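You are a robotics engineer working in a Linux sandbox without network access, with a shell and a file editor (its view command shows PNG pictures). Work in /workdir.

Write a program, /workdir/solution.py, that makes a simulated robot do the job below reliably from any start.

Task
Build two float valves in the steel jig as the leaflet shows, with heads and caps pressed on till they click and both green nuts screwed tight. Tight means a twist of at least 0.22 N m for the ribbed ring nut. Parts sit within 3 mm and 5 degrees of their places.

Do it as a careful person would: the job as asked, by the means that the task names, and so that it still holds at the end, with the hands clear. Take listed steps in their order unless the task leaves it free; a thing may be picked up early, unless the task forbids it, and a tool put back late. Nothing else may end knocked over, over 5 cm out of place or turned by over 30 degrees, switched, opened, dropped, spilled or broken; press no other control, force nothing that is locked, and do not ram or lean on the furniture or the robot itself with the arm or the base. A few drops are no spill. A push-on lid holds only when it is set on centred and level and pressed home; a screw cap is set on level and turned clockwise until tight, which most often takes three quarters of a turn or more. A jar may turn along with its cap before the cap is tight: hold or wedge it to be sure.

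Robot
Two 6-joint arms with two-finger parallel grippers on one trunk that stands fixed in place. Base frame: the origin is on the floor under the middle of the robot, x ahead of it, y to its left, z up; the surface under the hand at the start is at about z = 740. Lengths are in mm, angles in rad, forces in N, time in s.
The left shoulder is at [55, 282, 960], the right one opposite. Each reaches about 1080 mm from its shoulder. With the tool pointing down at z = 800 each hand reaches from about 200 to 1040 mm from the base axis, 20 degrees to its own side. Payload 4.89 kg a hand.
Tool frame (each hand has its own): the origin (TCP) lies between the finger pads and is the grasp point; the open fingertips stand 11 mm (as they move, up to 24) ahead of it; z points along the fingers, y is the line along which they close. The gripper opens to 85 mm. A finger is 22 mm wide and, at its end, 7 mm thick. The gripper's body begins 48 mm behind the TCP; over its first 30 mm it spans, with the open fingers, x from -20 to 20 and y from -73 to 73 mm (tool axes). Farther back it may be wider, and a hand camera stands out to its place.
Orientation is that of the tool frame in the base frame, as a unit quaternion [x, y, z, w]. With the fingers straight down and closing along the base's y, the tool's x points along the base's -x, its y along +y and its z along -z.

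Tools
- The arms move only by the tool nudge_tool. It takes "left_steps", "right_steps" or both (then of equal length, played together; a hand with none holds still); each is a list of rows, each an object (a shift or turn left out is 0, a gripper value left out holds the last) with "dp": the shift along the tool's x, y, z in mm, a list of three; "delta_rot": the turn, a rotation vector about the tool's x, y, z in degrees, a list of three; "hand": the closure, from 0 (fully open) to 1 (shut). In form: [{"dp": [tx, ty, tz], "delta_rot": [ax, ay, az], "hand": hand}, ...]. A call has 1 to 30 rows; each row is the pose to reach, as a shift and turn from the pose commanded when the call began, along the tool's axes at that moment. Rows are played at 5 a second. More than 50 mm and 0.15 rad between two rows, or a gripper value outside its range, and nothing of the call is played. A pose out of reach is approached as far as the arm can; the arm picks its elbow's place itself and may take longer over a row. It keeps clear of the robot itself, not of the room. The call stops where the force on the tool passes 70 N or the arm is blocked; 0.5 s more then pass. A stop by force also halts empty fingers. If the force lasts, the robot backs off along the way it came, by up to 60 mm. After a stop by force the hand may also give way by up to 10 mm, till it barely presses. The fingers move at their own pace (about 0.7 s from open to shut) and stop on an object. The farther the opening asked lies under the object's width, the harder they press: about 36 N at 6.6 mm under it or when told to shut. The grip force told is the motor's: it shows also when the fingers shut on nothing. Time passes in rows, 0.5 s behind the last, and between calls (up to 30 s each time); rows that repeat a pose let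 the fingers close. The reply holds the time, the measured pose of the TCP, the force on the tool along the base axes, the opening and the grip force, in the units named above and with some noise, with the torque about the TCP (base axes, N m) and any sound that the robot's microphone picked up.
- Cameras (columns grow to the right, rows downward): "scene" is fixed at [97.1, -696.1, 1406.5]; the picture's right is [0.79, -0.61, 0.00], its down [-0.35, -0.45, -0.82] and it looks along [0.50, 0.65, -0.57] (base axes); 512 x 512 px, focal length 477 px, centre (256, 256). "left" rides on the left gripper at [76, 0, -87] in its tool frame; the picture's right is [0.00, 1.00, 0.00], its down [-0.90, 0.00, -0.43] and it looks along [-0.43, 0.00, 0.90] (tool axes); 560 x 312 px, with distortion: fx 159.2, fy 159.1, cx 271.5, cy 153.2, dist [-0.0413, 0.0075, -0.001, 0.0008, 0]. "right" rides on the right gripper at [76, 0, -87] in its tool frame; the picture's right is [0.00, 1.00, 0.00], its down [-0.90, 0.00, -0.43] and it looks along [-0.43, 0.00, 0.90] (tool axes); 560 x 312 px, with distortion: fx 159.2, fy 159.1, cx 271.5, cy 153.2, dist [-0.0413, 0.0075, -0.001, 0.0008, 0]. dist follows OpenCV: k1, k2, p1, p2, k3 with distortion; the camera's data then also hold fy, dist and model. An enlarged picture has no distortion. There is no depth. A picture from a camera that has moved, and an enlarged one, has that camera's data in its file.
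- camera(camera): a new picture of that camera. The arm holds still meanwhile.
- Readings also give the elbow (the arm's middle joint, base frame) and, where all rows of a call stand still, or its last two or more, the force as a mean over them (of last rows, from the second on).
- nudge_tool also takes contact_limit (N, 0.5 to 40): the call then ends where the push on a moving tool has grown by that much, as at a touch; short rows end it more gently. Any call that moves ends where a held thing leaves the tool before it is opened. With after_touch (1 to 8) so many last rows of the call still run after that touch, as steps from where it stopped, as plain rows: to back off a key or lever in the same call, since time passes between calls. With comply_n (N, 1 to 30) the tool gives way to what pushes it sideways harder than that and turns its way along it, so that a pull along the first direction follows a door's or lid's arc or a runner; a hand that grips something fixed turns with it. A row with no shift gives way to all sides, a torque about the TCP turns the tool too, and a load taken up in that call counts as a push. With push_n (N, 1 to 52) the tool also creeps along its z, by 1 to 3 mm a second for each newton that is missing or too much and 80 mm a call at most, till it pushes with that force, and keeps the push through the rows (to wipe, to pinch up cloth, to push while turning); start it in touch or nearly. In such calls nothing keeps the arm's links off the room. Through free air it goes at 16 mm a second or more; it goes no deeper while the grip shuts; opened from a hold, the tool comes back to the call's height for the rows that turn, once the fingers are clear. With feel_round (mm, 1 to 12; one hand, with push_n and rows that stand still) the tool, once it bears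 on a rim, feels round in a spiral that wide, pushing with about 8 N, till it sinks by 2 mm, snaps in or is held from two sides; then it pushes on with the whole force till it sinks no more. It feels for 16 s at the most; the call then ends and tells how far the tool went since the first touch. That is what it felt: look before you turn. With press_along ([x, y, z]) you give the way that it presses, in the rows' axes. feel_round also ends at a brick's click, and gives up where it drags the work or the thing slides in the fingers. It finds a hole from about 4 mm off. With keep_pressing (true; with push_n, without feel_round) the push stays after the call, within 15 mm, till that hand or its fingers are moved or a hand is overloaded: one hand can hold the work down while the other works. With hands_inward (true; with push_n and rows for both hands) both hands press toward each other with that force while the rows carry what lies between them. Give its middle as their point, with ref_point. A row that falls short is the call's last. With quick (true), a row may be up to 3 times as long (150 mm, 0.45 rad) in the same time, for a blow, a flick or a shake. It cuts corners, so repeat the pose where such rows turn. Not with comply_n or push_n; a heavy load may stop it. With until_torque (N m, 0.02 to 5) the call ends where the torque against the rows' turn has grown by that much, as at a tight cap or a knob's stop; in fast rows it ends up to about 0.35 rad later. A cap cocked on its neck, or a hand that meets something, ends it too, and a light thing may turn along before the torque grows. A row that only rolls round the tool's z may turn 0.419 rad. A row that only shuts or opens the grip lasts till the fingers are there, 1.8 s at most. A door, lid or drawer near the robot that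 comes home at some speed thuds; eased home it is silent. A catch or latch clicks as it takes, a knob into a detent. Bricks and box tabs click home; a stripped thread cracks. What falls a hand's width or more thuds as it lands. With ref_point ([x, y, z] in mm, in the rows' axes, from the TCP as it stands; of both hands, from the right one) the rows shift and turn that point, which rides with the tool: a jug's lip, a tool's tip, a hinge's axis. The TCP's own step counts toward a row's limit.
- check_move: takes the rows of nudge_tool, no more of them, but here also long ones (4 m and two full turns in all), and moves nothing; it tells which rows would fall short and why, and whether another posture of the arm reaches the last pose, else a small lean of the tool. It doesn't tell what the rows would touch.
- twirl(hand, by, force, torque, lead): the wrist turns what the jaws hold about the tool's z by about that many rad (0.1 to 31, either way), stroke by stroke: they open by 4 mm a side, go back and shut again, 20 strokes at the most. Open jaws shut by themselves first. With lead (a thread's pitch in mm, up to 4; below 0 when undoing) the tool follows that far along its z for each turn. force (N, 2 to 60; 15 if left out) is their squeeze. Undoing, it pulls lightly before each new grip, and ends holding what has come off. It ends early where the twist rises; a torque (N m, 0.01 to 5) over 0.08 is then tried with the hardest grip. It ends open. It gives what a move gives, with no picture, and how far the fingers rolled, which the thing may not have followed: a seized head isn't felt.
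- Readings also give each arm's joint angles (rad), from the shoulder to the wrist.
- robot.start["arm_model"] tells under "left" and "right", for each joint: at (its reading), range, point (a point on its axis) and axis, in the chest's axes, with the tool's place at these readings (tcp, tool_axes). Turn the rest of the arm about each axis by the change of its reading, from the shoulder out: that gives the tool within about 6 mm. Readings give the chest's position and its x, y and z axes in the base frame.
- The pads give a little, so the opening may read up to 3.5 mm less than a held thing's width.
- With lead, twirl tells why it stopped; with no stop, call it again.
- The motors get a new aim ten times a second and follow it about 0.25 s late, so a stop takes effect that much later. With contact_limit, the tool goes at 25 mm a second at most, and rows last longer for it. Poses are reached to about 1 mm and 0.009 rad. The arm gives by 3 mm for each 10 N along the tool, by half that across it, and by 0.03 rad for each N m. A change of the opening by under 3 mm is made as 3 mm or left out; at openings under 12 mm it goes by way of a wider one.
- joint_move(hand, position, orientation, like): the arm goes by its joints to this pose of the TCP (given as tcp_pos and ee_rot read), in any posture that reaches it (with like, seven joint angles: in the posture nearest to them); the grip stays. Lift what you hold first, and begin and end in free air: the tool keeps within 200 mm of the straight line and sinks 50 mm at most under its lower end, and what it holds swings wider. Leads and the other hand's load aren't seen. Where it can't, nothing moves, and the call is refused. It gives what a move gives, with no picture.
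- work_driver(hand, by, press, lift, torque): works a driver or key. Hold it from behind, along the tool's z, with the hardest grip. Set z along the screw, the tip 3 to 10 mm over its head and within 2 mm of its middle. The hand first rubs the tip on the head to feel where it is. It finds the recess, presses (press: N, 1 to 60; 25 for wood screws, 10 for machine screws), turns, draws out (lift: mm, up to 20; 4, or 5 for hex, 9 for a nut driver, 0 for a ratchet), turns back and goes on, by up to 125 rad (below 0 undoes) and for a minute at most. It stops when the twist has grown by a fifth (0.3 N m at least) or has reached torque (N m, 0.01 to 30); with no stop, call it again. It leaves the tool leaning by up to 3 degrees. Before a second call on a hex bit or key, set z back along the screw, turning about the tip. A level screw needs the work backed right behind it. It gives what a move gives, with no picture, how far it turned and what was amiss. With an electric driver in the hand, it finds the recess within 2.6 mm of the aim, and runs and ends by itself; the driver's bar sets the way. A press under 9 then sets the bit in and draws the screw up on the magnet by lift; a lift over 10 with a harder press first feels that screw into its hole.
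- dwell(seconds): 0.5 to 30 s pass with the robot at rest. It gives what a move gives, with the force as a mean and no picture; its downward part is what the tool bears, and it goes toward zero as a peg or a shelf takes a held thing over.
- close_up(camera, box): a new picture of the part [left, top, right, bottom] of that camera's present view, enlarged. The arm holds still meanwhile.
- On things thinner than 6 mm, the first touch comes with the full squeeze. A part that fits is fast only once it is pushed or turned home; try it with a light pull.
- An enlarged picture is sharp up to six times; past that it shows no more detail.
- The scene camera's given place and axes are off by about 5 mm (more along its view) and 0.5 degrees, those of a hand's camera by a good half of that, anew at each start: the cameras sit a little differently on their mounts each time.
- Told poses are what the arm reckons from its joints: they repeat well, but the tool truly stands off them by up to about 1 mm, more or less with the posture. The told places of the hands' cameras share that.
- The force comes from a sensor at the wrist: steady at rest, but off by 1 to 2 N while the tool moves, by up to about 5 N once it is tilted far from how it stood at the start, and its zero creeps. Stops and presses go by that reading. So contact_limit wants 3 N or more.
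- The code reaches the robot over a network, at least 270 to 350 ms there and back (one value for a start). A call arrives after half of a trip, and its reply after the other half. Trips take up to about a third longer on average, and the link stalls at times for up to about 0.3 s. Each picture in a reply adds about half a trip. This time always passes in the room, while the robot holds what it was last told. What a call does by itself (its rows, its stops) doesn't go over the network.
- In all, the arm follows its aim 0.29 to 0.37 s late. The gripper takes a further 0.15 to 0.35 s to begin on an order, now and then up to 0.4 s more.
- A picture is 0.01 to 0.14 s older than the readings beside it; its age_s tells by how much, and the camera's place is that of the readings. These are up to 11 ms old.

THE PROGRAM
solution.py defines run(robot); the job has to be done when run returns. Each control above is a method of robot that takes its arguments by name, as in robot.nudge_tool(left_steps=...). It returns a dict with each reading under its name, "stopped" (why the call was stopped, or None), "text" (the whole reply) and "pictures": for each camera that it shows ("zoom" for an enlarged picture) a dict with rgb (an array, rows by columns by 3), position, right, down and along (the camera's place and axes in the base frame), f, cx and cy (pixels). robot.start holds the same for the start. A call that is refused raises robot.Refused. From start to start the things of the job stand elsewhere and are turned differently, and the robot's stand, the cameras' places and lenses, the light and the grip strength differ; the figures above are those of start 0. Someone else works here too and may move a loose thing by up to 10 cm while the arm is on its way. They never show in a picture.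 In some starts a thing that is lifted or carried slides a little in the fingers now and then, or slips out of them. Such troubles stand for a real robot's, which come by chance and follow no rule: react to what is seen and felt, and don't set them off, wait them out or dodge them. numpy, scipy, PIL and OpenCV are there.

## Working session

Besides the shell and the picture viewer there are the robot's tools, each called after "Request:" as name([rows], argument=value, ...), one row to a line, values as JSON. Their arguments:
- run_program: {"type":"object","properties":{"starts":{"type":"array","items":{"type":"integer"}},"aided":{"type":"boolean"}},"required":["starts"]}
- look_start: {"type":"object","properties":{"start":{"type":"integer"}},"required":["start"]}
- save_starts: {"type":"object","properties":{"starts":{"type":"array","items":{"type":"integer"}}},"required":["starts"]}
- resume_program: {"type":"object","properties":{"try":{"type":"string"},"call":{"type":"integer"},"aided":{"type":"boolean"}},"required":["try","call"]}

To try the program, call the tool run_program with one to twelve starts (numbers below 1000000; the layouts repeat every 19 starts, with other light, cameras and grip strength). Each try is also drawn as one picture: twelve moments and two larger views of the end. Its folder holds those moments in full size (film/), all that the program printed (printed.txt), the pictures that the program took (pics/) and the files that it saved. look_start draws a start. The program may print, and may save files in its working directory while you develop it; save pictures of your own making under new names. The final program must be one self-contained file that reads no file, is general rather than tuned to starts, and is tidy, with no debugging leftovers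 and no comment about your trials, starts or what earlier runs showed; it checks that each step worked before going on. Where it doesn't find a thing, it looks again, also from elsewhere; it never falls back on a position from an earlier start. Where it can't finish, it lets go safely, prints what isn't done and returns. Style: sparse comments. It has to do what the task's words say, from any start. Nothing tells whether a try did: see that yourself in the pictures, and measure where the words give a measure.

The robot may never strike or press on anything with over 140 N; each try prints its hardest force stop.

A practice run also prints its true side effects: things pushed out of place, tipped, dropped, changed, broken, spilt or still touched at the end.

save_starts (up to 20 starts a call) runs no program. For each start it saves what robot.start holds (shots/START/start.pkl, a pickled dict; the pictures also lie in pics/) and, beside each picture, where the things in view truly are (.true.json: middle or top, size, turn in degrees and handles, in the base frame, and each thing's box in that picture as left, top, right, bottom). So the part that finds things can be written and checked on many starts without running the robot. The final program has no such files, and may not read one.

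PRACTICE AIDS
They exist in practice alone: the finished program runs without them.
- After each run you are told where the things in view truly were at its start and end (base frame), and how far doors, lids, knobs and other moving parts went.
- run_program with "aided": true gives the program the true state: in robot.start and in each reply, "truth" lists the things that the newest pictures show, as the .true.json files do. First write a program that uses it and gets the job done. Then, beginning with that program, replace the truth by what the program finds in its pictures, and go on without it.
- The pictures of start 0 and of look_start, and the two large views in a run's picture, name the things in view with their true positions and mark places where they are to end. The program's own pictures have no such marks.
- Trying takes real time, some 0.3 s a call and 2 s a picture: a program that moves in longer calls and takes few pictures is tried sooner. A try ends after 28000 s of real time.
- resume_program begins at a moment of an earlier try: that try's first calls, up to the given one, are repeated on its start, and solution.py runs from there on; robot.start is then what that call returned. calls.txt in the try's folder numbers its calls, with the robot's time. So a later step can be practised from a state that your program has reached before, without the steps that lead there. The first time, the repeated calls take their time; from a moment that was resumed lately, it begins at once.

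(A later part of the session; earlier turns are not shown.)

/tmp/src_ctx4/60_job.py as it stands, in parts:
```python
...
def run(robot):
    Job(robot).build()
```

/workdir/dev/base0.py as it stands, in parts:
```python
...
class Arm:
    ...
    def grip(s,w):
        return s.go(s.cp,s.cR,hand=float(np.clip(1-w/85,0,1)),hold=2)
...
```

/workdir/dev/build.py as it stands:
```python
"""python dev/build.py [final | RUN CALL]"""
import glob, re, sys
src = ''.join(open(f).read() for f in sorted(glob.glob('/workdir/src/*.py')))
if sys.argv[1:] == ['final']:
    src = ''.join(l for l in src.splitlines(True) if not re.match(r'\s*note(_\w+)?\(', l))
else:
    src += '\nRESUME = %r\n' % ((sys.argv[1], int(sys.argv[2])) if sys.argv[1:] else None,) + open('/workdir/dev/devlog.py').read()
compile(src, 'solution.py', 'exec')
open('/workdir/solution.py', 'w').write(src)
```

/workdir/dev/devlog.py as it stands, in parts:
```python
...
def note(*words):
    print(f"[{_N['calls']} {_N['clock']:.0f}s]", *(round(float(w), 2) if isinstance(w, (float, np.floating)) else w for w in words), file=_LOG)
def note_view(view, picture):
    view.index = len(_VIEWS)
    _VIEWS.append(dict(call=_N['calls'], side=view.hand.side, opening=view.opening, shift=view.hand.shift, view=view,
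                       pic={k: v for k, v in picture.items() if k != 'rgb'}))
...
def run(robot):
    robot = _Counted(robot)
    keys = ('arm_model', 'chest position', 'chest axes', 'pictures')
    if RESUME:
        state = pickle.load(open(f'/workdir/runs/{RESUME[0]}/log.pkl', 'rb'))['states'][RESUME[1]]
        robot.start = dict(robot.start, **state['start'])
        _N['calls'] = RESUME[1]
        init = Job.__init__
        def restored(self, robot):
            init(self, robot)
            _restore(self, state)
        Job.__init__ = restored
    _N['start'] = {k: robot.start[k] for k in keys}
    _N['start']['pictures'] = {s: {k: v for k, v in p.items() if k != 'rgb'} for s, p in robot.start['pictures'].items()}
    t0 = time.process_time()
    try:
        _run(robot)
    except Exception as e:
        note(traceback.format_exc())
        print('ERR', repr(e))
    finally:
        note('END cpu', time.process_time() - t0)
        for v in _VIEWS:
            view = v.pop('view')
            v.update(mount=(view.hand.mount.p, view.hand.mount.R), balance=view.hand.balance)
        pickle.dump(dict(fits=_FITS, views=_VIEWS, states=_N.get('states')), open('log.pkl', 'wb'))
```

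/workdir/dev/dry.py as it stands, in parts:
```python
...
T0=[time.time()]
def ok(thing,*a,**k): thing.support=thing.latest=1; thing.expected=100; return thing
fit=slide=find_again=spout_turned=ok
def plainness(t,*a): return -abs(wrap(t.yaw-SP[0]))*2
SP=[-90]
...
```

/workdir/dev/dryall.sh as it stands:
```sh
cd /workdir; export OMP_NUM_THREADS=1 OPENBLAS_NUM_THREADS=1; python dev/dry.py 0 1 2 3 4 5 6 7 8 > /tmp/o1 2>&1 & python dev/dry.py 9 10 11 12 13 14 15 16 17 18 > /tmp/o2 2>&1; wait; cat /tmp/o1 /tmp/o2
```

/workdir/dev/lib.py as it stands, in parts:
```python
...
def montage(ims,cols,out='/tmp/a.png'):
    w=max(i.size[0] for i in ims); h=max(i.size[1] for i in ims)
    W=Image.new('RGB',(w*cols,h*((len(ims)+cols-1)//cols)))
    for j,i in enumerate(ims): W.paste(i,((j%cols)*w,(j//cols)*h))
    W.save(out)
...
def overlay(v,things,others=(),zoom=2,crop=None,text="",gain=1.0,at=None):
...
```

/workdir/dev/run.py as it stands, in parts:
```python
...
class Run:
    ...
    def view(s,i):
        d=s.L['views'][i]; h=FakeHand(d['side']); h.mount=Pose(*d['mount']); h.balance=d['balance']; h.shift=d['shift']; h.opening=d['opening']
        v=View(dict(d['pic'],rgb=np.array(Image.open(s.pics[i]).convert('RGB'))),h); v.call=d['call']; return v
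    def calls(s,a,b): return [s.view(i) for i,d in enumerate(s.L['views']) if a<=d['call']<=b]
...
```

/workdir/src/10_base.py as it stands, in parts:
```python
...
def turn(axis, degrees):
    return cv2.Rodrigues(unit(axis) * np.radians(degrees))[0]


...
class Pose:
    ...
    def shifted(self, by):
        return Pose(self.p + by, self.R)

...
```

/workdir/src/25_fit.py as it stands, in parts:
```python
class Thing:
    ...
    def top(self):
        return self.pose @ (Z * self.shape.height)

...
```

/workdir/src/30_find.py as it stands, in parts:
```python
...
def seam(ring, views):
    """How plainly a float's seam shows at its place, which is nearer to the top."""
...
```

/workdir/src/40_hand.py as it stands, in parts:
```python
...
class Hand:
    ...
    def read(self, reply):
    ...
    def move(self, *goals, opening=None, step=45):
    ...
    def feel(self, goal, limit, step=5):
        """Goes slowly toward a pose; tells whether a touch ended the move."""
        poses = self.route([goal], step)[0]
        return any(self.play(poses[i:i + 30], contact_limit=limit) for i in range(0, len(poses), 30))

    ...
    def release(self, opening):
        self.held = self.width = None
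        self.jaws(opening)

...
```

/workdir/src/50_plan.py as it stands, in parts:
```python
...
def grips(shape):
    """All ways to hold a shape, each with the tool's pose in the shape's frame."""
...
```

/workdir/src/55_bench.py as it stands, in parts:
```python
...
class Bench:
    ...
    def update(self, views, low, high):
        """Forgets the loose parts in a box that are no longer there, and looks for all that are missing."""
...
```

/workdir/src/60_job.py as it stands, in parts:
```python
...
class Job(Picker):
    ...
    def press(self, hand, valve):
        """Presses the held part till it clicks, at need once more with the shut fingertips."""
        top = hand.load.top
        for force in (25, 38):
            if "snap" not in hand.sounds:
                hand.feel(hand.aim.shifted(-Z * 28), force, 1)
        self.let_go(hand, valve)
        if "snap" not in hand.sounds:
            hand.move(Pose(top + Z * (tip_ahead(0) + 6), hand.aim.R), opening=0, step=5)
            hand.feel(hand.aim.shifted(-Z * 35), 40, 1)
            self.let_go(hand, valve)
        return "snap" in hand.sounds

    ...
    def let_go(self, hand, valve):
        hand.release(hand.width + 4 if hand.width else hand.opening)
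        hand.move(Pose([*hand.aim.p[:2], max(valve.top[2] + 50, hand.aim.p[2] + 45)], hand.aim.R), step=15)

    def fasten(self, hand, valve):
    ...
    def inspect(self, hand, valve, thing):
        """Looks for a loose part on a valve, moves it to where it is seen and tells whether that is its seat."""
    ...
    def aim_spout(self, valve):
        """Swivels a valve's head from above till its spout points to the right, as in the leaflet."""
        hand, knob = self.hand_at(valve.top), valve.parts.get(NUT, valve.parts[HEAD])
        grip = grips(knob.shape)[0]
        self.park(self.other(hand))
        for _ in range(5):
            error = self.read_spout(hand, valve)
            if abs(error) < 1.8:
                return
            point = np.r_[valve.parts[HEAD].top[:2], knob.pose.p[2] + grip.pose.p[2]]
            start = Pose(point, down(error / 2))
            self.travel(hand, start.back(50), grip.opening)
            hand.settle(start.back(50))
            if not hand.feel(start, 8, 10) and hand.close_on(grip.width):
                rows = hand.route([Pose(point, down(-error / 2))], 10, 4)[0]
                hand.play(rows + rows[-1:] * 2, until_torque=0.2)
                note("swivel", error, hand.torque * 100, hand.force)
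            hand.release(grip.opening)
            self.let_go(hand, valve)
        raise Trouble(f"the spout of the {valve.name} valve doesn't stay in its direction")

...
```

```bash
cd /workdir && cat > /tmp/sub.py <<'E'
def sub(f,a,b):
    f='/workdir/'+f; s=open(f).read(); assert s.count(a)==1,(f,a,s.count(a)); open(f,'w').write(s.replace(a,b))
E
cp /tmp/sub.py dev/sub.py; python - <<'E'
exec(open('/workdir/dev/sub.py').read())
J='src/60_job.py'
sub(J,'''        hand.release(hand.width + 4 if hand.width else hand.opening)
        hand.move(Pose([*hand.aim.p[:2], max(valve.top[2] + 50, hand.aim.p[2] + 45)], hand.aim.R), step=15)
''','''        hand.release(max(hand.opening, hand.grip.width + 3.5))
        hand.move(Pose([*hand.aim.p[:2], max(valve.top[2] + 50, hand.aim.p[2] + 45)], hand.aim.R), step=15)
''')
sub(J,'''            hand.feel(hand.aim.shifted(-Z * 35), 40, 1)
            self.let_go(hand, valve)
''','''            hand.feel(hand.aim.shifted(-Z * 35), 40, 1)
            hand.move(hand.aim.shifted(Z * 60), step=15)
''')
sub(J,'''        grip = grips(knob.shape)[0]
''','''        grip = hand.grip = grips(knob.shape)[0]
''')
sub(J,'''            hand.release(grip.opening)
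            self.let_go(hand, valve)
''','''            self.let_go(hand, valve)
''')
sub('dev/dry.py','def ok(thing,*a,**k): thing.support','def ok(thing,*a,**k):\n    if sys._getframe(1).f_code.co_name=="read_spout": thing.pose=Pose(thing.pose.p,turn(Z,SP[0]))\n    thing.support')
E
bash dev/dryall.sh 2>&1 | grep -v grip
```

```text
layout 0 [610. -40. 800.]
    views 18 cpu 13 calls 414 sim 904 s spouts [0, 0]
layout 1 [660. -90. 800.]
    views 18 cpu 15 calls 434 sim 959 s spouts [0, 0]
layout 2 [610. -40. 800.]
    views 18 cpu 16 calls 449 sim 997 s spouts [0, 0]
layout 3 [610. -40. 800.]
    views 18 cpu 18 calls 436 sim 964 s spouts [0, 0]
layout 4 [660. -40. 800.]
    views 18 cpu 15 calls 427 sim 939 s spouts [0, 0]
layout 5 [660.  10. 800.]
    views 18 cpu 18 calls 445 sim 995 s spouts [0, 0]
layout 6 [610. -90. 800.]
    views 18 cpu 14 calls 425 sim 933 s spouts [0, 0]
layout 7 [610. -90. 800.]
    views 18 cpu 22 calls 423 sim 933 s spouts [0, 0]
layout 8 [660. -90. 800.]
    views 18 cpu 15 calls 423 sim 935 s spouts [0, 0]
layout 9 [610. -90. 800.]
    views 18 cpu 17 calls 423 sim 931 s spouts [0, 0]
layout 10 [610. -40. 800.]
    views 18 cpu 16 calls 436 sim 970 s spouts [0, 0]
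layout 11 [660.  10. 800.]
    views 18 cpu 16 calls 423 sim 928 s spouts [0, 0]
layout 12 [610. -40. 800.]
    views 18 cpu 16 calls 425 sim 936 s spouts [0, 0]
layout 13 [710. -40. 800.]
    views 18 cpu 15 calls 416 sim 909 s spouts [0, 0]
layout 14 [610. -40. 800.]
    views 18 cpu 16 calls 423 sim 934 s spouts [0, 0]
layout 15 [610. -90. 800.]
    views 18 cpu 15 calls 423 sim 939 s spouts [0, 0]
layout 16 [660. -90. 800.]
    views 18 cpu 16 calls 438 sim 974 s spouts [0, 0]
layout 17 [660.  10. 800.]
    views 18 cpu 16 calls 446 sim 993 s spouts [0, 0]
layout 18 [660. -90. 800.]
    views 18 cpu 13 calls 425 sim 935 s spouts [0, 0]
```

```bash
cd /workdir && python - <<'E'
exec(open('/workdir/dev/sub.py').read())
sub('dev/devlog.py','shift=view.hand.shift, view=view,','shift=view.hand.shift, hand=view.hand,')
sub('dev/devlog.py',"""            view = v.pop('view')
            v.update(mount=(view.hand.mount.p, view.hand.mount.R), balance=view.hand.balance)""","""            hand = v.pop('hand')
            v.update(mount=(hand.mount.p, hand.mount.R), balance=hand.balance)""")
sub('dev/devlog.py',"note('END cpu', time.process_time() - t0)","import resource; note('END cpu', time.process_time() - t0, 'real', time.time() - t1, 'MB', resource.getrusage(resource.RUSAGE_SELF).ru_maxrss // 1024)")
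sub('dev/devlog.py',"t0 = time.process_time()","t0, t1 = time.process_time(), time.time()")
E
python dev/build.py
(nohup sh -c 'for i in $(seq 1 120); do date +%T; free -m | sed -n 2p; ps -eo pcpu,rss,cmd --sort=-rss | head -4 | cut -c1-120; sleep 30; done' > /tmp/mon.txt 2>&1 &)
```

```text
(no output)
```

Request:
run_program(starts=[17,2,3,8,5])

```text
start 17: the program ran to its end; ended at 1590 s after 832 calls; force stops 0; side effects: none; picture: runs/025_start17/film.png
truly, at the start (base frame, mm): riser tube middle [798.0, 543.0, 757.0], turned -178.0 degrees; height collar middle [691.0, 263.0, 758.0], turned -100.0 degrees; float guard middle [800.0, 310.0, 764.0], turned -53.0 degrees; ring float middle [778.0, 168.0, 771.0], turned -142.0 degrees; inlet filter middle [618.0, 175.0, 768.0], turned -101.0 degrees; rubber diaphragm middle [577.0, 412.0, 753.0], turned 59.0 degrees; pilot insert middle [668.0, 319.0, 759.0], turned 80.0 degrees; riser tube middle [813.0, -91.0, 757.0], turned -173.0 degrees; height collar middle [680.0, -260.0, 758.0], turned -90.0 degrees; float guard middle [797.0, -253.0, 764.0], turned -86.0 degrees; ring float middle [822.0, -372.0, 769.0], turned -42.0 degrees; inlet filter middle [615.0, -133.0, 762.0], turned -73.0 degrees; rubber diaphragm middle [618.0, -388.0, 753.0], turned 167.0 degrees; pilot insert middle [595.0, -234.0, 759.0], turned -90.0 degrees; spout head middle [692.0, 190.0, 765.0], turned 51.0 degrees; ribbed ring nut middle [670.0, 408.0, 754.0], turned 71.0 degrees
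truly, at the end (base frame, mm): riser tube middle [660.0, -50.0, 842.0], turned 34.0 degrees; height collar middle [660.0, 70.0, 818.0], turned -136.0 degrees; float guard middle [660.0, 70.0, 848.0], turned -49.0 degrees; ring float middle [660.0, 70.0, 859.0], turned -144.0 degrees; inlet filter middle [660.0, 69.0, 917.0], turned -69.0 degrees; rubber diaphragm middle [662.0, 69.0, 959.0], turned 83.0 degrees; pilot insert middle [662.0, 69.0, 969.0], turned 81.0 degrees; riser tube middle [660.0, 70.0, 842.0], turned 148.0 degrees; height collar middle [660.0, -50.0, 818.0], turned -59.0 degrees; float guard middle [661.0, -50.0, 848.0], turned -87.0 degrees; ring float middle [659.0, -51.0, 859.0], turned -41.0 degrees; inlet filter middle [660.0, -50.0, 917.0], turned -75.0 degrees; pilot insert middle [661.0, -51.0, 969.0], turned -90.0 degrees; spout head middle [660.0, 63.0, 935.0], turned -90.0 degrees; ribbed ring nut middle [661.0, 70.0, 960.0], turned 56.0 degrees; dust cap middle [662.0, 69.0, 979.0], turned -12.0 degrees
Both valves are built.

start 2: the program ran to its end; ended at 714 s after 404 calls; force stops 0; side effects: none; picture: runs/025_start2/film.png
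truly, at the start (base frame, mm): riser tube middle [891.0, 341.0, 757.0], turned 89.0 degrees; height collar middle [656.0, 221.0, 758.0], turned 166.0 degrees; float guard middle [718.0, 238.0, 764.0], turned -90.0 degrees; ring float middle [718.0, 150.0, 771.0], turned -90.0 degrees; inlet filter middle [571.0, 158.0, 768.0], turned -22.0 degrees; rubber diaphragm middle [520.0, 343.0, 753.0], turned 101.0 degrees; pilot insert middle [545.0, 266.0, 759.0], turned -90.0 degrees; riser tube middle [750.0, -242.0, 831.0], turned 19.0 degrees; height collar middle [603.0, -314.0, 758.0], turned 19.0 degrees; float guard middle [718.0, -312.0, 764.0], turned -90.0 degrees; ring float middle [735.0, -422.0, 771.0], turned 162.0 degrees; inlet filter middle [461.0, -335.0, 748.0], turned 109.0 degrees; rubber diaphragm middle [489.0, -224.0, 751.0], turned 89.0 degrees; pilot insert middle [577.0, -392.0, 759.0], turned -1.0 degrees; spout head middle [642.0, 361.0, 762.0], turned 116.0 degrees; ribbed ring nut middle [508.0, 103.0, 752.0], turned -178.0 degrees
truly, at the end (base frame, mm): riser tube middle [610.0, -100.0, 842.0], turned 89.0 degrees; height collar middle [656.0, 221.0, 758.0], turned 166.0 degrees; float guard middle [718.0, 238.0, 764.0], turned -90.0 degrees; ring float middle [718.0, 150.0, 771.0], turned -90.0 degrees; inlet filter middle [571.0, 158.0, 768.0], turned -22.0 degrees; rubber diaphragm middle [520.0, 343.0, 753.0], turned 101.0 degrees; pilot insert middle [545.0, 266.0, 759.0], turned -90.0 degrees; riser tube middle [750.0, -242.0, 831.0], turned 19.0 degrees; height collar middle [603.0, -314.0, 758.0], turned 19.0 degrees; float guard middle [718.0, -312.0, 764.0], turned -90.0 degrees; ring float middle [735.0, -422.0, 771.0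], turned 162.0 degrees; inlet filter middle [461.0, -335.0, 748.0], turned 109.0 degrees; rubber diaphragm middle [489.0, -224.0, 751.0], turned 89.0 degrees; pilot insert middle [577.0, -392.0, 759.0], turned -1.0 degrees; spout head middle [642.0, 361.0, 762.0], turned 116.0 degrees; ribbed ring nut middle [508.0, 103.0, 752.0], turned -178.0 degrees
The job isn't done: no tube was found.
The left valve lacks: tube, collar, guard, float, filter, head, diaphragm, insert, nut, cap.
The right valve lacks: collar, guard, float, filter, head, diaphragm, insert, nut, cap.

start 3: the program ran to its end; ended at 1897 s after 994 calls; force stops 0; side effects: none; picture: runs/025_start3/film.png
truly, at the start (base frame, mm): riser tube middle [718.0, 323.0, 833.0], turned -90.0 degrees; height collar middle [630.0, 240.0, 758.0], turned -90.0 degrees; float guard middle [718.0, 238.0, 764.0], turned -90.0 degrees; ring float middle [739.0, 154.0, 771.0], turned 83.0 degrees; inlet filter middle [543.0, 115.0, 768.0], turned -116.0 degrees; rubber diaphragm middle [468.0, 307.0, 747.0], turned 93.0 degrees; pilot insert middle [545.0, 266.0, 759.0], turned -90.0 degrees; riser tube middle [817.0, -219.0, 809.0], turned 88.0 degrees; height collar middle [630.0, -310.0, 758.0], turned -90.0 degrees; float guard middle [751.0, -305.0, 764.0], turned -111.0 degrees; ring float middle [718.0, -400.0, 771.0], turned -90.0 degrees; inlet filter middle [531.0, -431.0, 768.0], turned 162.0 degrees; rubber diaphragm middle [531.0, -200.0, 756.0], turned 90.0 degrees; pilot insert middle [545.0, -284.0, 759.0], turned -90.0 degrees; spout head middle [619.0, 108.0, 762.0], turned -99.0 degrees; ribbed ring nut middle [649.0, 345.0, 754.0], turned 166.0 degrees
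truly, at the end (base frame, mm): riser tube middle [610.0, 21.0, 842.0], turned -90.0 degrees; height collar middle [610.0, 21.0, 818.0], turned -89.0 degrees; float guard middle [609.0, 21.0, 848.0], turned -76.0 degrees; ring float middle [609.0, 20.0, 859.0], turned 84.0 degrees; inlet filter middle [611.0, 21.0, 917.0], turned 159.0 degrees; rubber diaphragm middle [611.0, 20.0, 959.0], turned 91.0 degrees; pilot insert middle [612.0, 19.0, 969.0], turned -89.0 degrees; riser tube middle [610.0, -100.0, 842.0], turned 149.0 degrees; height collar middle [610.0, -99.0, 818.0], turned -55.0 degrees; float guard middle [611.0, -99.0, 848.0], turned -111.0 degrees; ring float middle [610.0, -99.0, 859.0], turned -89.0 degrees; rubber diaphragm middle [612.0, -100.0, 959.0], turned -46.0 degrees; pilot insert middle [612.0, -100.0, 969.0], turned -93.0 degrees; spout head middle [611.0, 13.0, 935.0], turned -90.0 degrees; ribbed ring nut middle [611.0, 20.0, 960.0], turned 153.0 degrees; dust cap middle [612.0, 19.0, 979.0], turned -94.0 degrees
Both valves are built.

start 8: the program ran to its end; ended at 1780 s after 910 calls; force stops 0; side effects: none; picture: runs/025_start8/film.png
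truly, at the start (base frame, mm): riser tube middle [768.0, 326.0, 825.0], turned 33.0 degrees; height collar middle [680.0, 190.0, 758.0], turned -90.0 degrees; float guard middle [799.0, 188.0, 764.0], turned -56.0 degrees; ring float middle [808.0, 51.0, 769.0], turned 70.0 degrees; inlet filter middle [701.0, 35.0, 756.0], turned 174.0 degrees; rubber diaphragm middle [568.0, 350.0, 747.0], turned 160.0 degrees; pilot insert middle [595.0, 216.0, 759.0], turned -90.0 degrees; riser tube middle [729.0, -252.0, 831.0], turned 145.0 degrees; height collar middle [680.0, -360.0, 758.0], turned -90.0 degrees; float guard middle [771.0, -342.0, 764.0], turned 22.0 degrees; ring float middle [748.0, -446.0, 771.0], turned 165.0 degrees; inlet filter middle [556.0, -456.0, 768.0], turned -83.0 degrees; rubber diaphragm middle [566.0, -247.0, 753.0], turned 138.0 degrees; pilot insert middle [595.0, -334.0, 759.0], turned -90.0 degrees; spout head middle [680.0, 106.0, 772.0], turned -90.0 degrees; ribbed ring nut middle [672.0, 315.0, 753.0], turned -166.0 degrees
truly, at the end (base frame, mm): riser tube middle [660.0, -30.0, 842.0], turned 34.0 degrees; height collar middle [660.0, -30.0, 818.0], turned -54.0 degrees; float guard middle [660.0, -30.0, 848.0], turned -50.0 degrees; ring float middle [659.0, -30.0, 859.0], turned 81.0 degrees; inlet filter middle [660.0, -30.0, 917.0], turned -108.0 degrees; rubber diaphragm middle [661.0, -30.0, 959.0], turned 164.0 degrees; pilot insert middle [660.0, -30.0, 970.0], turned -87.0 degrees; riser tube middle [660.0, -150.0, 842.0], turned 154.0 degrees; height collar middle [660.0, -149.0, 818.0], turned -52.0 degrees; float guard middle [660.0, -149.0, 848.0], turned 58.0 degrees; ring float middle [659.0, -150.0, 859.0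], turned 174.0 degrees; rubber diaphragm middle [660.0, -150.0, 959.0], turned 145.0 degrees; pilot insert middle [660.0, -150.0, 970.0], turned -103.0 degrees; spout head middle [660.0, -37.0, 935.0], turned -91.0 degrees; ribbed ring nut middle [660.0, -30.0, 960.0], turned 97.0 degrees; dust cap middle [660.0, -30.0, 979.0], turned -70.0 degrees
Both valves are built.

start 5: the program ran to its end; ended at 2256 s after 1218 calls; force stops 0; side effects: none; picture: runs/025_start5/film.png
truly, at the start (base frame, mm): riser tube middle [800.0, 398.0, 831.0], turned -147.0 degrees; height collar middle [654.0, 301.0, 758.0], turned 104.0 degrees; float guard middle [768.0, 288.0, 764.0], turned -90.0 degrees; ring float middle [803.0, 192.0, 771.0], turned -72.0 degrees; inlet filter middle [522.0, 222.0, 748.0], turned -78.0 degrees; rubber diaphragm middle [590.0, 436.0, 747.0], turned 66.0 degrees; pilot insert middle [595.0, 316.0, 759.0], turned -90.0 degrees; riser tube middle [807.0, -174.0, 831.0], turned -3.0 degrees; height collar middle [681.0, -215.0, 758.0], turned 0.0 degrees; float guard middle [821.0, -267.0, 762.0], turned 37.0 degrees; ring float middle [802.0, -378.0, 771.0], turned 74.0 degrees; inlet filter middle [629.0, -416.0, 748.0], turned -176.0 degrees; rubber diaphragm middle [595.0, -172.0, 759.0], turned -90.0 degrees; pilot insert middle [595.0, -234.0, 759.0], turned -90.0 degrees; spout head middle [666.0, 151.0, 765.0], turned 90.0 degrees; ribbed ring nut middle [656.0, 380.0, 754.0], turned -16.0 degrees
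truly, at the end (base frame, mm): riser tube middle [660.0, 70.0, 842.0], turned -151.0 degrees; height collar middle [660.0, 70.0, 818.0], turned 102.0 degrees; float guard middle [660.0, 69.0, 848.0], turned -90.0 degrees; ring float middle [660.0, 68.0, 859.0], turned -73.0 degrees; inlet filter middle [475.0, -17.0, 765.0], turned 11.0 degrees; rubber diaphragm middle [661.0, 70.0, 959.0], turned 70.0 degrees; pilot insert middle [663.0, 69.0, 969.0], turned -91.0 degrees; riser tube middle [459.0, 58.0, 768.0], turned 12.0 degrees; height collar middle [455.0, 75.0, 767.0], turned 15.0 degrees; float guard middle [461.0, 44.0, 768.0], turned 9.0 degrees; ring float middle [467.0, 17.0, 766.0], turned 11.0 degrees; inlet filter middle [660.0, 70.0, 917.0], turned -38.0 degrees; rubber diaphragm middle [483.0, -57.0, 764.0], turned -168.0 degrees; pilot insert middle [486.0, -67.0, 765.0], turned -169.0 degrees; spout head middle [661.0, 62.0, 935.0], turned -92.0 degrees; ribbed ring nut middle [662.0, 69.0, 960.0], turned -28.0 degrees
The job isn't done: no cap was found.
The left valve lacks: no part.
The right valve lacks: cap.
```

```bash
cd /workdir
head -12 /tmp/mon.txt; tail -6 /tmp/mon.txt; for s in 17 2 3 8 5; do echo "== $s"; grep "TROUBLE\|END\|spout \(left\|right\)\|swivel\|twirl" runs/025_start$s/log.txt | cut -c1-150; done
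```

```text
07:51:45
Mem:            3984         363        3546          13         298        3621
%CPU   RSS CMD
 0.3 13376 /process_api --firecracker-init --addr 0.0.0.0:2024 --max-ws-buffer-size 32768 --block-local-connections --lo
 0.0  5068 bash /dev/fd/3
07:52:15
Mem:            3984         349        3561          13         298        3635
%CPU   RSS CMD
 0.3 13376 /process_api --firecracker-init --addr 0.0.0.0:2024 --max-ws-buffer-size 32768 --block-local-connections --lo
 0.0  5068 bash /dev/fd/3
08:30:16
Mem:            3984         300        3768          13          80        3684
%CPU   RSS CMD
 0.3 13360 /process_api --firecracker-init --addr 0.0.0.0:2024 --max-ws-buffer-size 32768 --block-local-connections --lo
 0.0  5068 bash /dev/fd/3
== 17
[522 873s] spout left 0.99 lead 93.88
[527 885s] spout right -0.0 lead 69.74
[686 1184s] twirl 12.01 False [659.1  70.1 978.6] [5. 8. 2.] 55.2
[687 1234s] twirl 6.67 True [659.1  69.2 977.9] [-3.  9.  2.] 55.2
[732 1367s] twirl 12.01 False [659.1 -50.4 978.6] [ -4. -12.  -1.] 55.2
[733 1408s] twirl 6.88 True [660.4 -49.6 977.9] [ -3. -14.   0.] 55.2
[812 1543s] spout left -0.21 lead 99.81
[817 1555s] spout right -3.16 lead 95.2
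[825 1574s] swivel -3.16 [ -8. -12.   0.] [-0.6  0.4  1. ]
[831 1584s] spout right -0.07 lead 73.24
[832 1590s] END cpu 72.61 real 1148.72 MB 831
== 2
[189 316s] TROUBLE no tube was found
[227 385s] TROUBLE no tube was found
[277 471s] TROUBLE no tube was found
[315 539s] TROUBLE no tube was found
[365 628s] TROUBLE no tube was found
[403 698s] TROUBLE no tube was found
[404 714s] END cpu 121.18 real 448.36 MB 812
== 3
[571 958s] spout left -0.28 lead 66.1
[576 971s] spout right 0.42 lead 60.74
[607 1029s] TROUBLE there is no way to grip the diaphragm
[651 1111s] TROUBLE the right arm was stopped: None
[682 1174s] TROUBLE the diaphragm has gone from between the fingers
[705 1216s] TROUBLE the diaphragm has gone from between the fingers
[861 1527s] twirl 12.01 False [610.1 -98.5 978.7] [-9. -8.  1.] 55.1
[862 1570s] twirl 6.96 True [609.9 -98.6 976.8] [-10.  -4.   1.] 55.1
[904 1689s] twirl 12.01 False [612.   21.9 978.7] [  3. -12.   0.] 55.5
[905 1739s] twirl 6.89 True [611.7  22.  977.5] [-5. -8.  0.] 55.5
[988 1879s] spout left 0.07 lead 95.52
[993 1891s] spout right 0.67 lead 71.52
[994 1897s] END cpu 102.39 real 1236.16 MB 741
== 8
[366 629s] TROUBLE the left arm was stopped: None
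[367 633s] TROUBLE the left arm was stopped: None
[428 725s] TROUBLE no filter was found
[573 978s] spout left -0.5 lead 79.54
[578 991s] spout right -0.35 lead 68.16
[710 1208s] TROUBLE the nut has gone from its place
[751 1337s] twirl 12.01 False [ 659.6 -150.3  980.5] [-14.  -8.   4.] 55.0
[752 1379s] twirl 6.88 True [ 660.3 -151.   978.7] [-10.  -7.   3.] 55.0
[797 1511s] twirl 12.01 False [659.1 -31.2 979.4] [-1. -1.  4.] 55.0
[798 1563s] twirl 6.89 True [660.  -31.8 978.3] [-6. -8.  5.] 55.0
[878 1704s] spout left -15.81 lead 53.53
[884 1720s] swivel -15.81 [-5. -3. -9.] [-0.4  0.4  0.4]
[890 1731s] spout left -0.61 lead 81.02
[895 1743s] spout right -9.34 lead 53.62
[903 1763s] swivel -9.34 [ -1. -13.  -7.] [-0.7  0.8  1.5]
[909 1774s] spout right -1.19 lead 93.3
[910 1780s] END cpu 77.51 real 1240.26 MB 755
== 5
[497 847s] TROUBLE the fingers met something at the head
[521 890s] TROUBLE the fingers met something at the head
[606 1056s] spout left 0.77 lead 94.59
[611 1069s] spout right -0.01 lead 96.45
[771 1375s] twirl 12.01 False [660.4  69.4 979.8] [ 1. 11. -3.] 55.6
[772 1426s] twirl 7.12 True [660.   68.5 979.4] [ 1. -1. -2.] 55.6
[813 1555s] twirl 12.01 False [659.2 -50.1 980.3] [5. 1. 2.] 55.3
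[814 1597s] twirl 6.79 True [659.3 -49.7 978.4] [8. 7. 1.] 55.3
[861 1674s] TROUBLE the cap isn't on the right valve
[960 1834s] TROUBLE the fingers met something at the cap
[1031 1971s] TROUBLE the cap isn't on the right valve
[1079 2040s] TROUBLE no cap was found
[1129 2117s] TROUBLE no cap was found
[1167 2174s] TROUBLE no cap was found
[1217 2251s] TROUBLE no cap was found
[1218 2256s] END cpu 98.4 real 1374.5 MB 782
```

View /workdir/runs/025_start5/film.png

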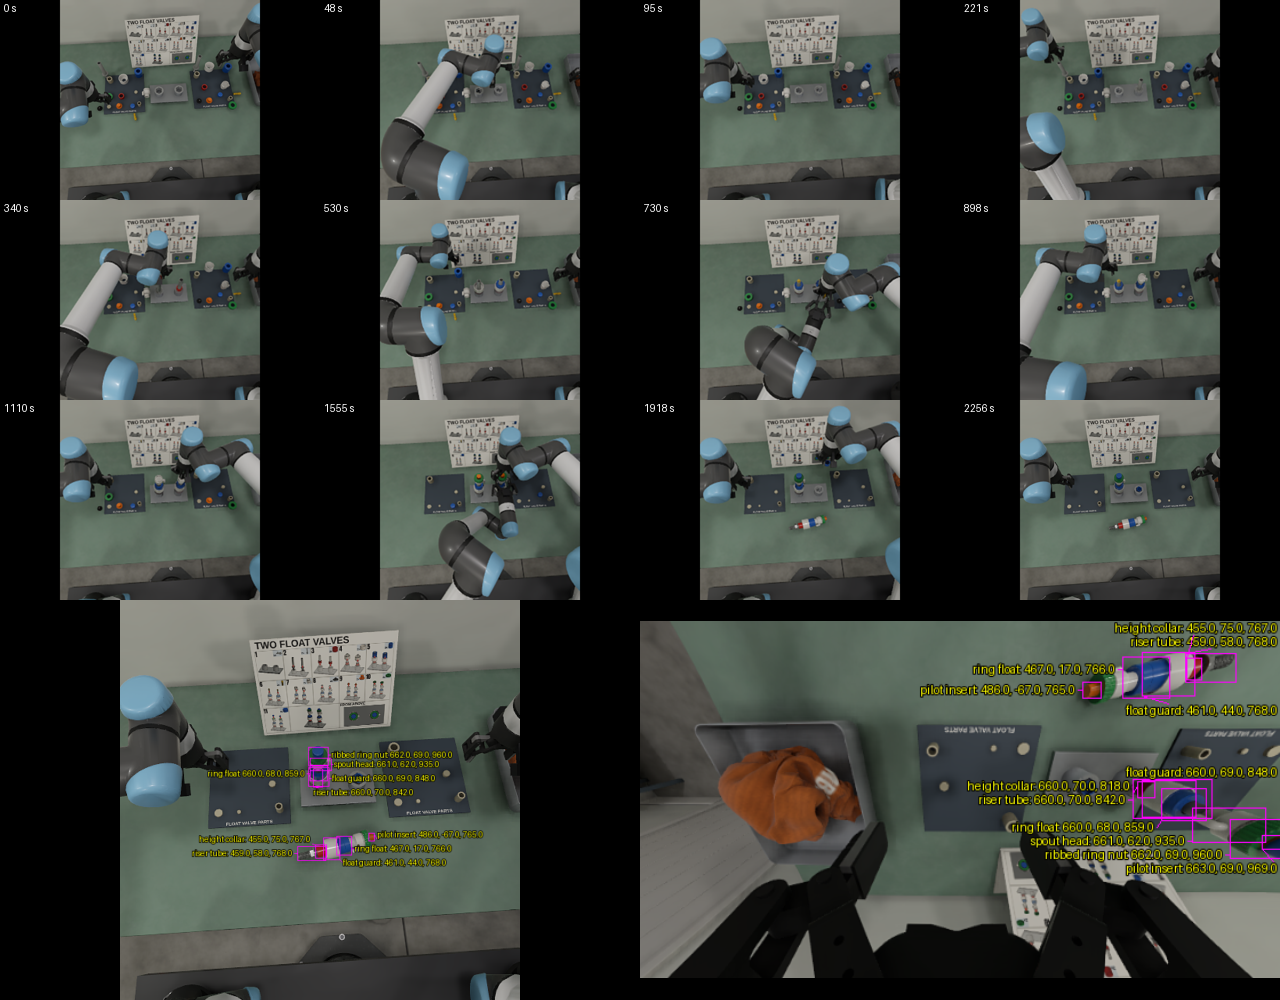

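```bash
cd /workdir && awk -F'[][ ]' '$2>=822 && $2<=1035' runs/025_start5/log.txt | grep -v "STATE\|rated" | cut -c1-210
```

```text
[823 1613s]   fit 105 inspect nut [659.4 -50.6 960. ] tilt 0.08 support 0.66 latest 0.62
[823 1613s] inspect nut right [ 0.8 -0.7 -0. ] 0.66 free [ 0.1  0.  -0.2] 1.04 0.68
[823 1613s] way right [array([ 647., -263.,  835.]), array([ 647., -263.,  827.])]
[825 1617s] way right [array([ 646., -353.,  824.])]
[827 1619s] way right [array([ 626., -307.,  825.])]
[829 1621s]   fit 106 locate cap [ 625.6 -305.6  754.6] tilt 0.0 support 0.73 latest 0.69
[829 1621s] grip right cap top 12 41.8 [ 625.6 -305.6  774. ] 0.81 0.0
[829 1621s] way right [array([ 626., -306.,  815.])]
[836 1632s]   fit 107 take cap [ 625.5 -305.6  754.9] tilt 0.49 support 0.72 latest 0.62
[838 1637s] way right [array([ 626., -306.,  982.]), array([ 703.,  -25., 1036.])]
[840 1641s] way right [array([ 703.,  -75., 1036.])]
[843 1644s]   fit 108 hold cap [ 702.6  -76.2 1017.1] tilt 0.82 support 0.63 latest 0.63
[843 1644s] in hand [-0.4 -0.  27.4] [-0.1 -0.4 27.1] 1.03
[843 1644s]   fit 109 mate insert [660.  -50.3 969.6] tilt 0.22 support 0.73 latest 0.69
[843 1644s] mate [658.5 -49.9 983. ] [660.  -50.3 983.1]
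[843 1644s] way right [array([ 660.,  -50., 1030.])]
[850 1656s] set on cap right bottom [660.  -50.3 973.1] seat 971 drop -2.0 [ 0.3 -0.3  8.2]
[851 1662s]     reply right [661.4 -49.9 991.4] F [1.3 0.  3.8] open 28.4 stopped in row 23 (right hand): the force on the tool changed by as much as was asked; the commanded pose now  snap
[853 1666s] way right [array([ 680.,   -5., 1044.])]
[855 1668s] way right [array([ 680.,  -95., 1044.])]
[857 1670s]   fit 110 inspect cap [660.  -51.2 979. ] tilt 0.0 support 0.14 latest 0.19
[857 1670s] inspect cap right [ 0.  -0.8  0. ] 0.14 free [-1.   2.3  6.5] 5.5 0.15
[857 1670s] way right [array([ 660.,  -50., 1044.])]
[859 1672s] way right [array([ 635.,  -15., 1054.])]
[860 1674s]     reply right [ 633.9  -15.5 1053.4] F [ 0.6 -0.7  0.6] open 60.4  thud
[861 1674s]   fit 111 inspect cap [659.8 -50.7 979. ] tilt 0.01 support 0.09 latest 0.02
[861 1674s] inspect cap right [-0.2 -0.4 -0. ] 0.09 free [-0.7  1.9  6.4] 4.73 0.12
[861 1674s] TROUBLE the cap isn't on the right valve
[861 1674s] way right [array([ 600., -160., 1010.])]
[863 1677s] way right [array([ 600.,   60., 1010.])]
[865 1680s] way right [array([ 600.,   60., 1045.]), array([ 660.,  -50., 1045.]), array([ 660.,  -50., 1010.])]
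[867 1684s] way right [array([ 730.,   60., 1010.])]
[869 1686s] way right [array([ 730., -160., 1010.])]
[871 1689s] found []
[871 1689s] way right [array([ 589., -320., 1050.])]
[872 1692s] way left [array([633., 257., 833.]), array([633., 257., 824.])]
[874 1696s] way left [array([575., 189., 828.])]
[876 1698s] way left [array([589., 236., 825.])]
[878 1700s]   fit 112 locate cap [587.8 232.7 754. ] tilt 2.25 support 0.62 latest 0.59
[878 1700s] grip left cap top 12 41.8 [588.2 232.  773.4] -45.24 2.25
[878 1700s] way left [array([589., 231., 814.])]
[882 1707s]   fit 113 take cap [587.7 232.7 754.2] tilt 1.85 support 0.63 latest 0.58
[884 1712s] way left [array([589., 230., 913.]), array([ 704.,   95., 1036.])]
[886 1716s] way left [array([ 704.,   45., 1036.])]
[889 1718s]   fit 114 hold cap [ 703.5   44.8 1017. ] tilt 1.46 support 0.65 latest 0.65
[889 1718s] in hand [-0.2  0.  27.7] [-0.2 -0.1 27. ] 1.77
[889 1718s]   fit 115 mate insert [660.3  69.4 969.7] tilt 0.09 support 0.7 latest 0.67
[889 1718s] mate [658.9  69.7 983. ] [660.3  69.4 983.2]
[889 1718s] way left [array([ 661.,   70., 1030.])]
[892 1724s] set on cap left bottom [659.7  69.2 972.6] seat 971 drop -2.0 [-0.2  0.2  7.4]
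[893 1730s]     reply left [663.1  69.1 991.6] F [0.4 0.5 1.5] open 28.7 stopped in row 23 (left hand): the force on the tool changed by as much as was asked; the commanded pose now l snap
[895 1734s] way left [array([ 680.,  114., 1044.])]
[897 1736s] way left [array([ 680.,   24., 1044.])]
[899 1738s]   fit 116 inspect cap [661.5  68.7 979.1] tilt 0.0 support 0.52 latest 0.54
[899 1738s] inspect cap left [ 1.2 -0.7  0.1] 0.52 free [-0.1  0.   0.4] 0.85 0.53
[899 1738s] way left [array([ 459.,   10., 1010.])]
[901 1741s] way left [array([ 459.,  200., 1010.])]
[903 1744s] way left [array([ 459.,  360., 1010.])]
[905 1747s] way left [array([ 459.,  530., 1010.])]
[907 1749s] way left [array([ 659.,  530., 1010.])]
[909 1752s] way left [array([ 659.,  360., 1010.])]
[911 1755s] way left [array([ 659.,  200., 1010.])]
[913 1758s] way left [array([ 659.,  200., 1045.]), array([ 659.,   10., 1045.]), array([ 659.,   10., 1010.])]
[915 1762s] way left [array([ 809.,   10., 1010.])]
[917 1764s] way left [array([ 809.,  200., 1010.])]
[919 1767s] way left [array([ 809.,  360., 1010.])]
[921 1770s] way left [array([ 809.,  530., 1010.])]
[923 1773s] way left [array([ 589.,  340., 1050.])]
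[924 1776s] way right [array([ 459.,   10., 1010.])]
[926 1779s] way right [array([ 459., -180., 1010.])]
[928 1782s] way right [array([ 459., -340., 1010.])]
[930 1785s] way right [array([ 459., -510., 1010.])]
[932 1788s] way right [array([ 659., -510., 1010.])]
[934 1790s] way right [array([ 659., -340., 1010.])]
[936 1793s] way right [array([ 659., -180., 1010.])]
[938 1796s] way right [array([ 659., -180., 1045.]), array([ 659.,   10., 1045.]), array([ 659.,   10., 1010.])]
[940 1800s] way right [array([ 809.,   10., 1010.])]
[942 1802s] way right [array([ 809., -180., 1010.])]
[944 1805s] way right [array([ 809., -340., 1010.])]
[946 1808s] way right [array([ 809., -510., 1010.])]
[948 1811s] found [('cap', array([472., 161., 766.]), 86, 0.5)]
[948 1811s] way right [array([ 589., -320., 1050.])]
[949 1815s] way left [array([514., 167., 848.])]
[951 1818s] way left [array([434., 126., 842.])]
[953 1821s] way left [array([465., 164., 843.])]
[955 1823s]   fit 117 locate cap [472.  160.5 764.5] tilt 92.86 support 0.56 latest 0.55
[955 1823s] grip left cap side 9 41.8 [471.3 159.4 778.8] -62.75 5.38
[955 1823s] way left [array([469., 155., 832.])]
[958 1830s]     reply left [470.  158.2 798.2] F [ 0.1 -0.9  3.1] open 42.8 stopped in row 5 (left hand): the force on the tool changed by as much as was asked; the commanded pose now li 
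[958 1830s] opening 42.8
[959 1832s]     reply left [470.3 157.7 799.1] F [ 1.3 -0.4  1.8] open 41.1 stopped in row 2 (left hand): the held thing left the tool; the commanded pose is now the measured one 
[960 1834s] TROUBLE the fingers met something at the cap
[960 1834s] way left [array([ 412.,   51., 1010.])]
[962 1837s] way left [array([ 412.,  271., 1010.])]
[964 1840s] way left [array([ 472.,  161., 1010.])]
[966 1842s] way left [array([ 542.,  271., 1010.])]
[968 1845s] way left [array([ 542.,   51., 1010.])]
[970 1848s] found [('cap', array([470., 161., 766.]), 91, 0.62)]
[970 1848s] way left [array([423., 160., 845.])]
[972 1854s] way left [array([503., 201., 842.])]
[974 1856s] way left [array([472., 163., 844.])]
[976 1858s]   fit 118 locate cap [470.9 159.7 765.3] tilt 83.49 support 0.49 latest 0.44
[976 1858s] grip left cap side 9 41.8 [469.2 160.7 779.5] -61.71 7.68
[976 1858s] way left [array([463., 164., 832.])]
[984 1876s]   fit 119 take cap [470.9 159.7 765.2] tilt 83.27 support 0.44 latest 0.36
[986 1880s] way left [array([464., 164., 916.]), array([534., -40., 960.])]
[988 1885s]   fit 120 hold cap [547.7 -46.2 962.1] tilt 2.67 support 0.54 latest 0.54
[988 1885s] in hand [ 7.9  0.  15.1] [ 5.8  0.2 14.1] 2.94
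[988 1885s] way right [array([ 517.,  -12., 1034.])]
[989 1889s]     reply right [ 516.1  -11.7 1035.7] F [ 0.4 -1.1  0.6] open 42.3  pop, thud, thud
[990 1889s] way right [array([ 599.,  -49., 1031.])]
[992 1892s] way right [array([ 550.,  -49., 1032.])]
[994 1894s]   fit 121 locate cap [549.  -45.6 963.6] tilt 1.58 support 0.58 latest 0.58
[994 1894s] grip right cap top 12 41.8 [548.5 -45.5 983. ] 65.67 1.58
[994 1894s] way right [array([ 547.,  -45., 1024.])]
[999 1902s]   fit 122 take cap [549.1 -45.6 963.6] tilt 2.08 support 0.55 latest 0.43
[1002 1909s] way left [array([ 589.,  340., 1050.])]
[1003 1912s] way right [array([ 548.,  -46., 1018.]), array([ 705.,  -25., 1036.])]
[1005 1916s] way right [array([ 705.,  -75., 1036.])]
[1008 1918s]   fit 123 hold cap [ 704.3  -75.1 1016.9] tilt 0.4 support 0.54 latest 0.54
[1008 1918s] in hand [-0.1 -0.  27.7] [ 0.4 -0.4 27.1] 0.16
[1008 1918s]   fit 124 mate insert [656.3 -49.2 969.6] tilt 0.22 support 0.21 latest 0.11
[1008 1918s] mate [660.  -50.3 983.1] [656.3 -49.2 983.1]
[1008 1918s] way right [array([ 660.,  -50., 1030.])]
[1015 1931s] set on cap right bottom [660.4 -50.1 968.9] seat 971 drop -2.0 [-0.2 -0.4  0.6]
[1018 1946s]     reply right [661.1 -49.5 939.8] F [ 0.1 -0.4  1.2] open 32.5  thud
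[1023 1962s] way right [array([ 680.,   -5., 1040.])]
[1025 1964s] way right [array([ 680.,  -95., 1040.])]
[1027 1966s]   fit 125 inspect cap [660.6 -50.5 979. ] tilt 0.01 support 0.07 latest 0.05
[1027 1966s] inspect cap right [ 0.7 -0.2  0. ] 0.07 free [0.5 1.5 3.7] 3.84 0.07
[1027 1966s] way right [array([ 660.,  -50., 1040.])]
[1029 1969s] way right [array([ 635.,  -15., 1050.])]
[1031 1971s]   fit 126 inspect cap [660.7 -50.6 979. ] tilt 0.01 support 0.04 latest 0.01
[1031 1971s] inspect cap right [ 0.7 -0.2  0. ] 0.04 free [0.3 1.8 4.6] 4.27 0.06
[1031 1971s] TROUBLE the cap isn't on the right valve
[1031 1971s] way right [array([ 600., -160., 1010.])]
[1033 1974s] way right [array([ 600.,   60., 1010.])]
[1035 1977s] way right [array([ 600.,   60., 1045.]), array([ 660.,  -50., 1045.]), array([ 660.,  -50., 1010.])]
```

```bash
cd /workdir && sed -n '848,860p' runs/025_start5/calls.txt | cut -c1-260; cat > /tmp/t.py <<'E'
exec(open('/workdir/dev/run.py').read())
R=Run('025_start5')
V=R.calls(841,866)
montage([overlay(v,[],zoom=1,text=str(v.call)) for v in V[:9]],3)
E
python /tmp/t.py
```

```text
848 1652.8 s nudge_tool
849 1654.4 s nudge_tool
850 1656.3 s nudge_tool
851 1661.8 s nudge_tool
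852 1663.5 s nudge_tool
853 1665.7 s nudge_tool
854 1667.5 s nudge_tool
855 1667.8 s close_up
856 1669.8 s nudge_tool
857 1670.2 s close_up
858 1672.2 s nudge_tool
859 1672.6 s close_up
860 1674.3 s nudge_tool
```

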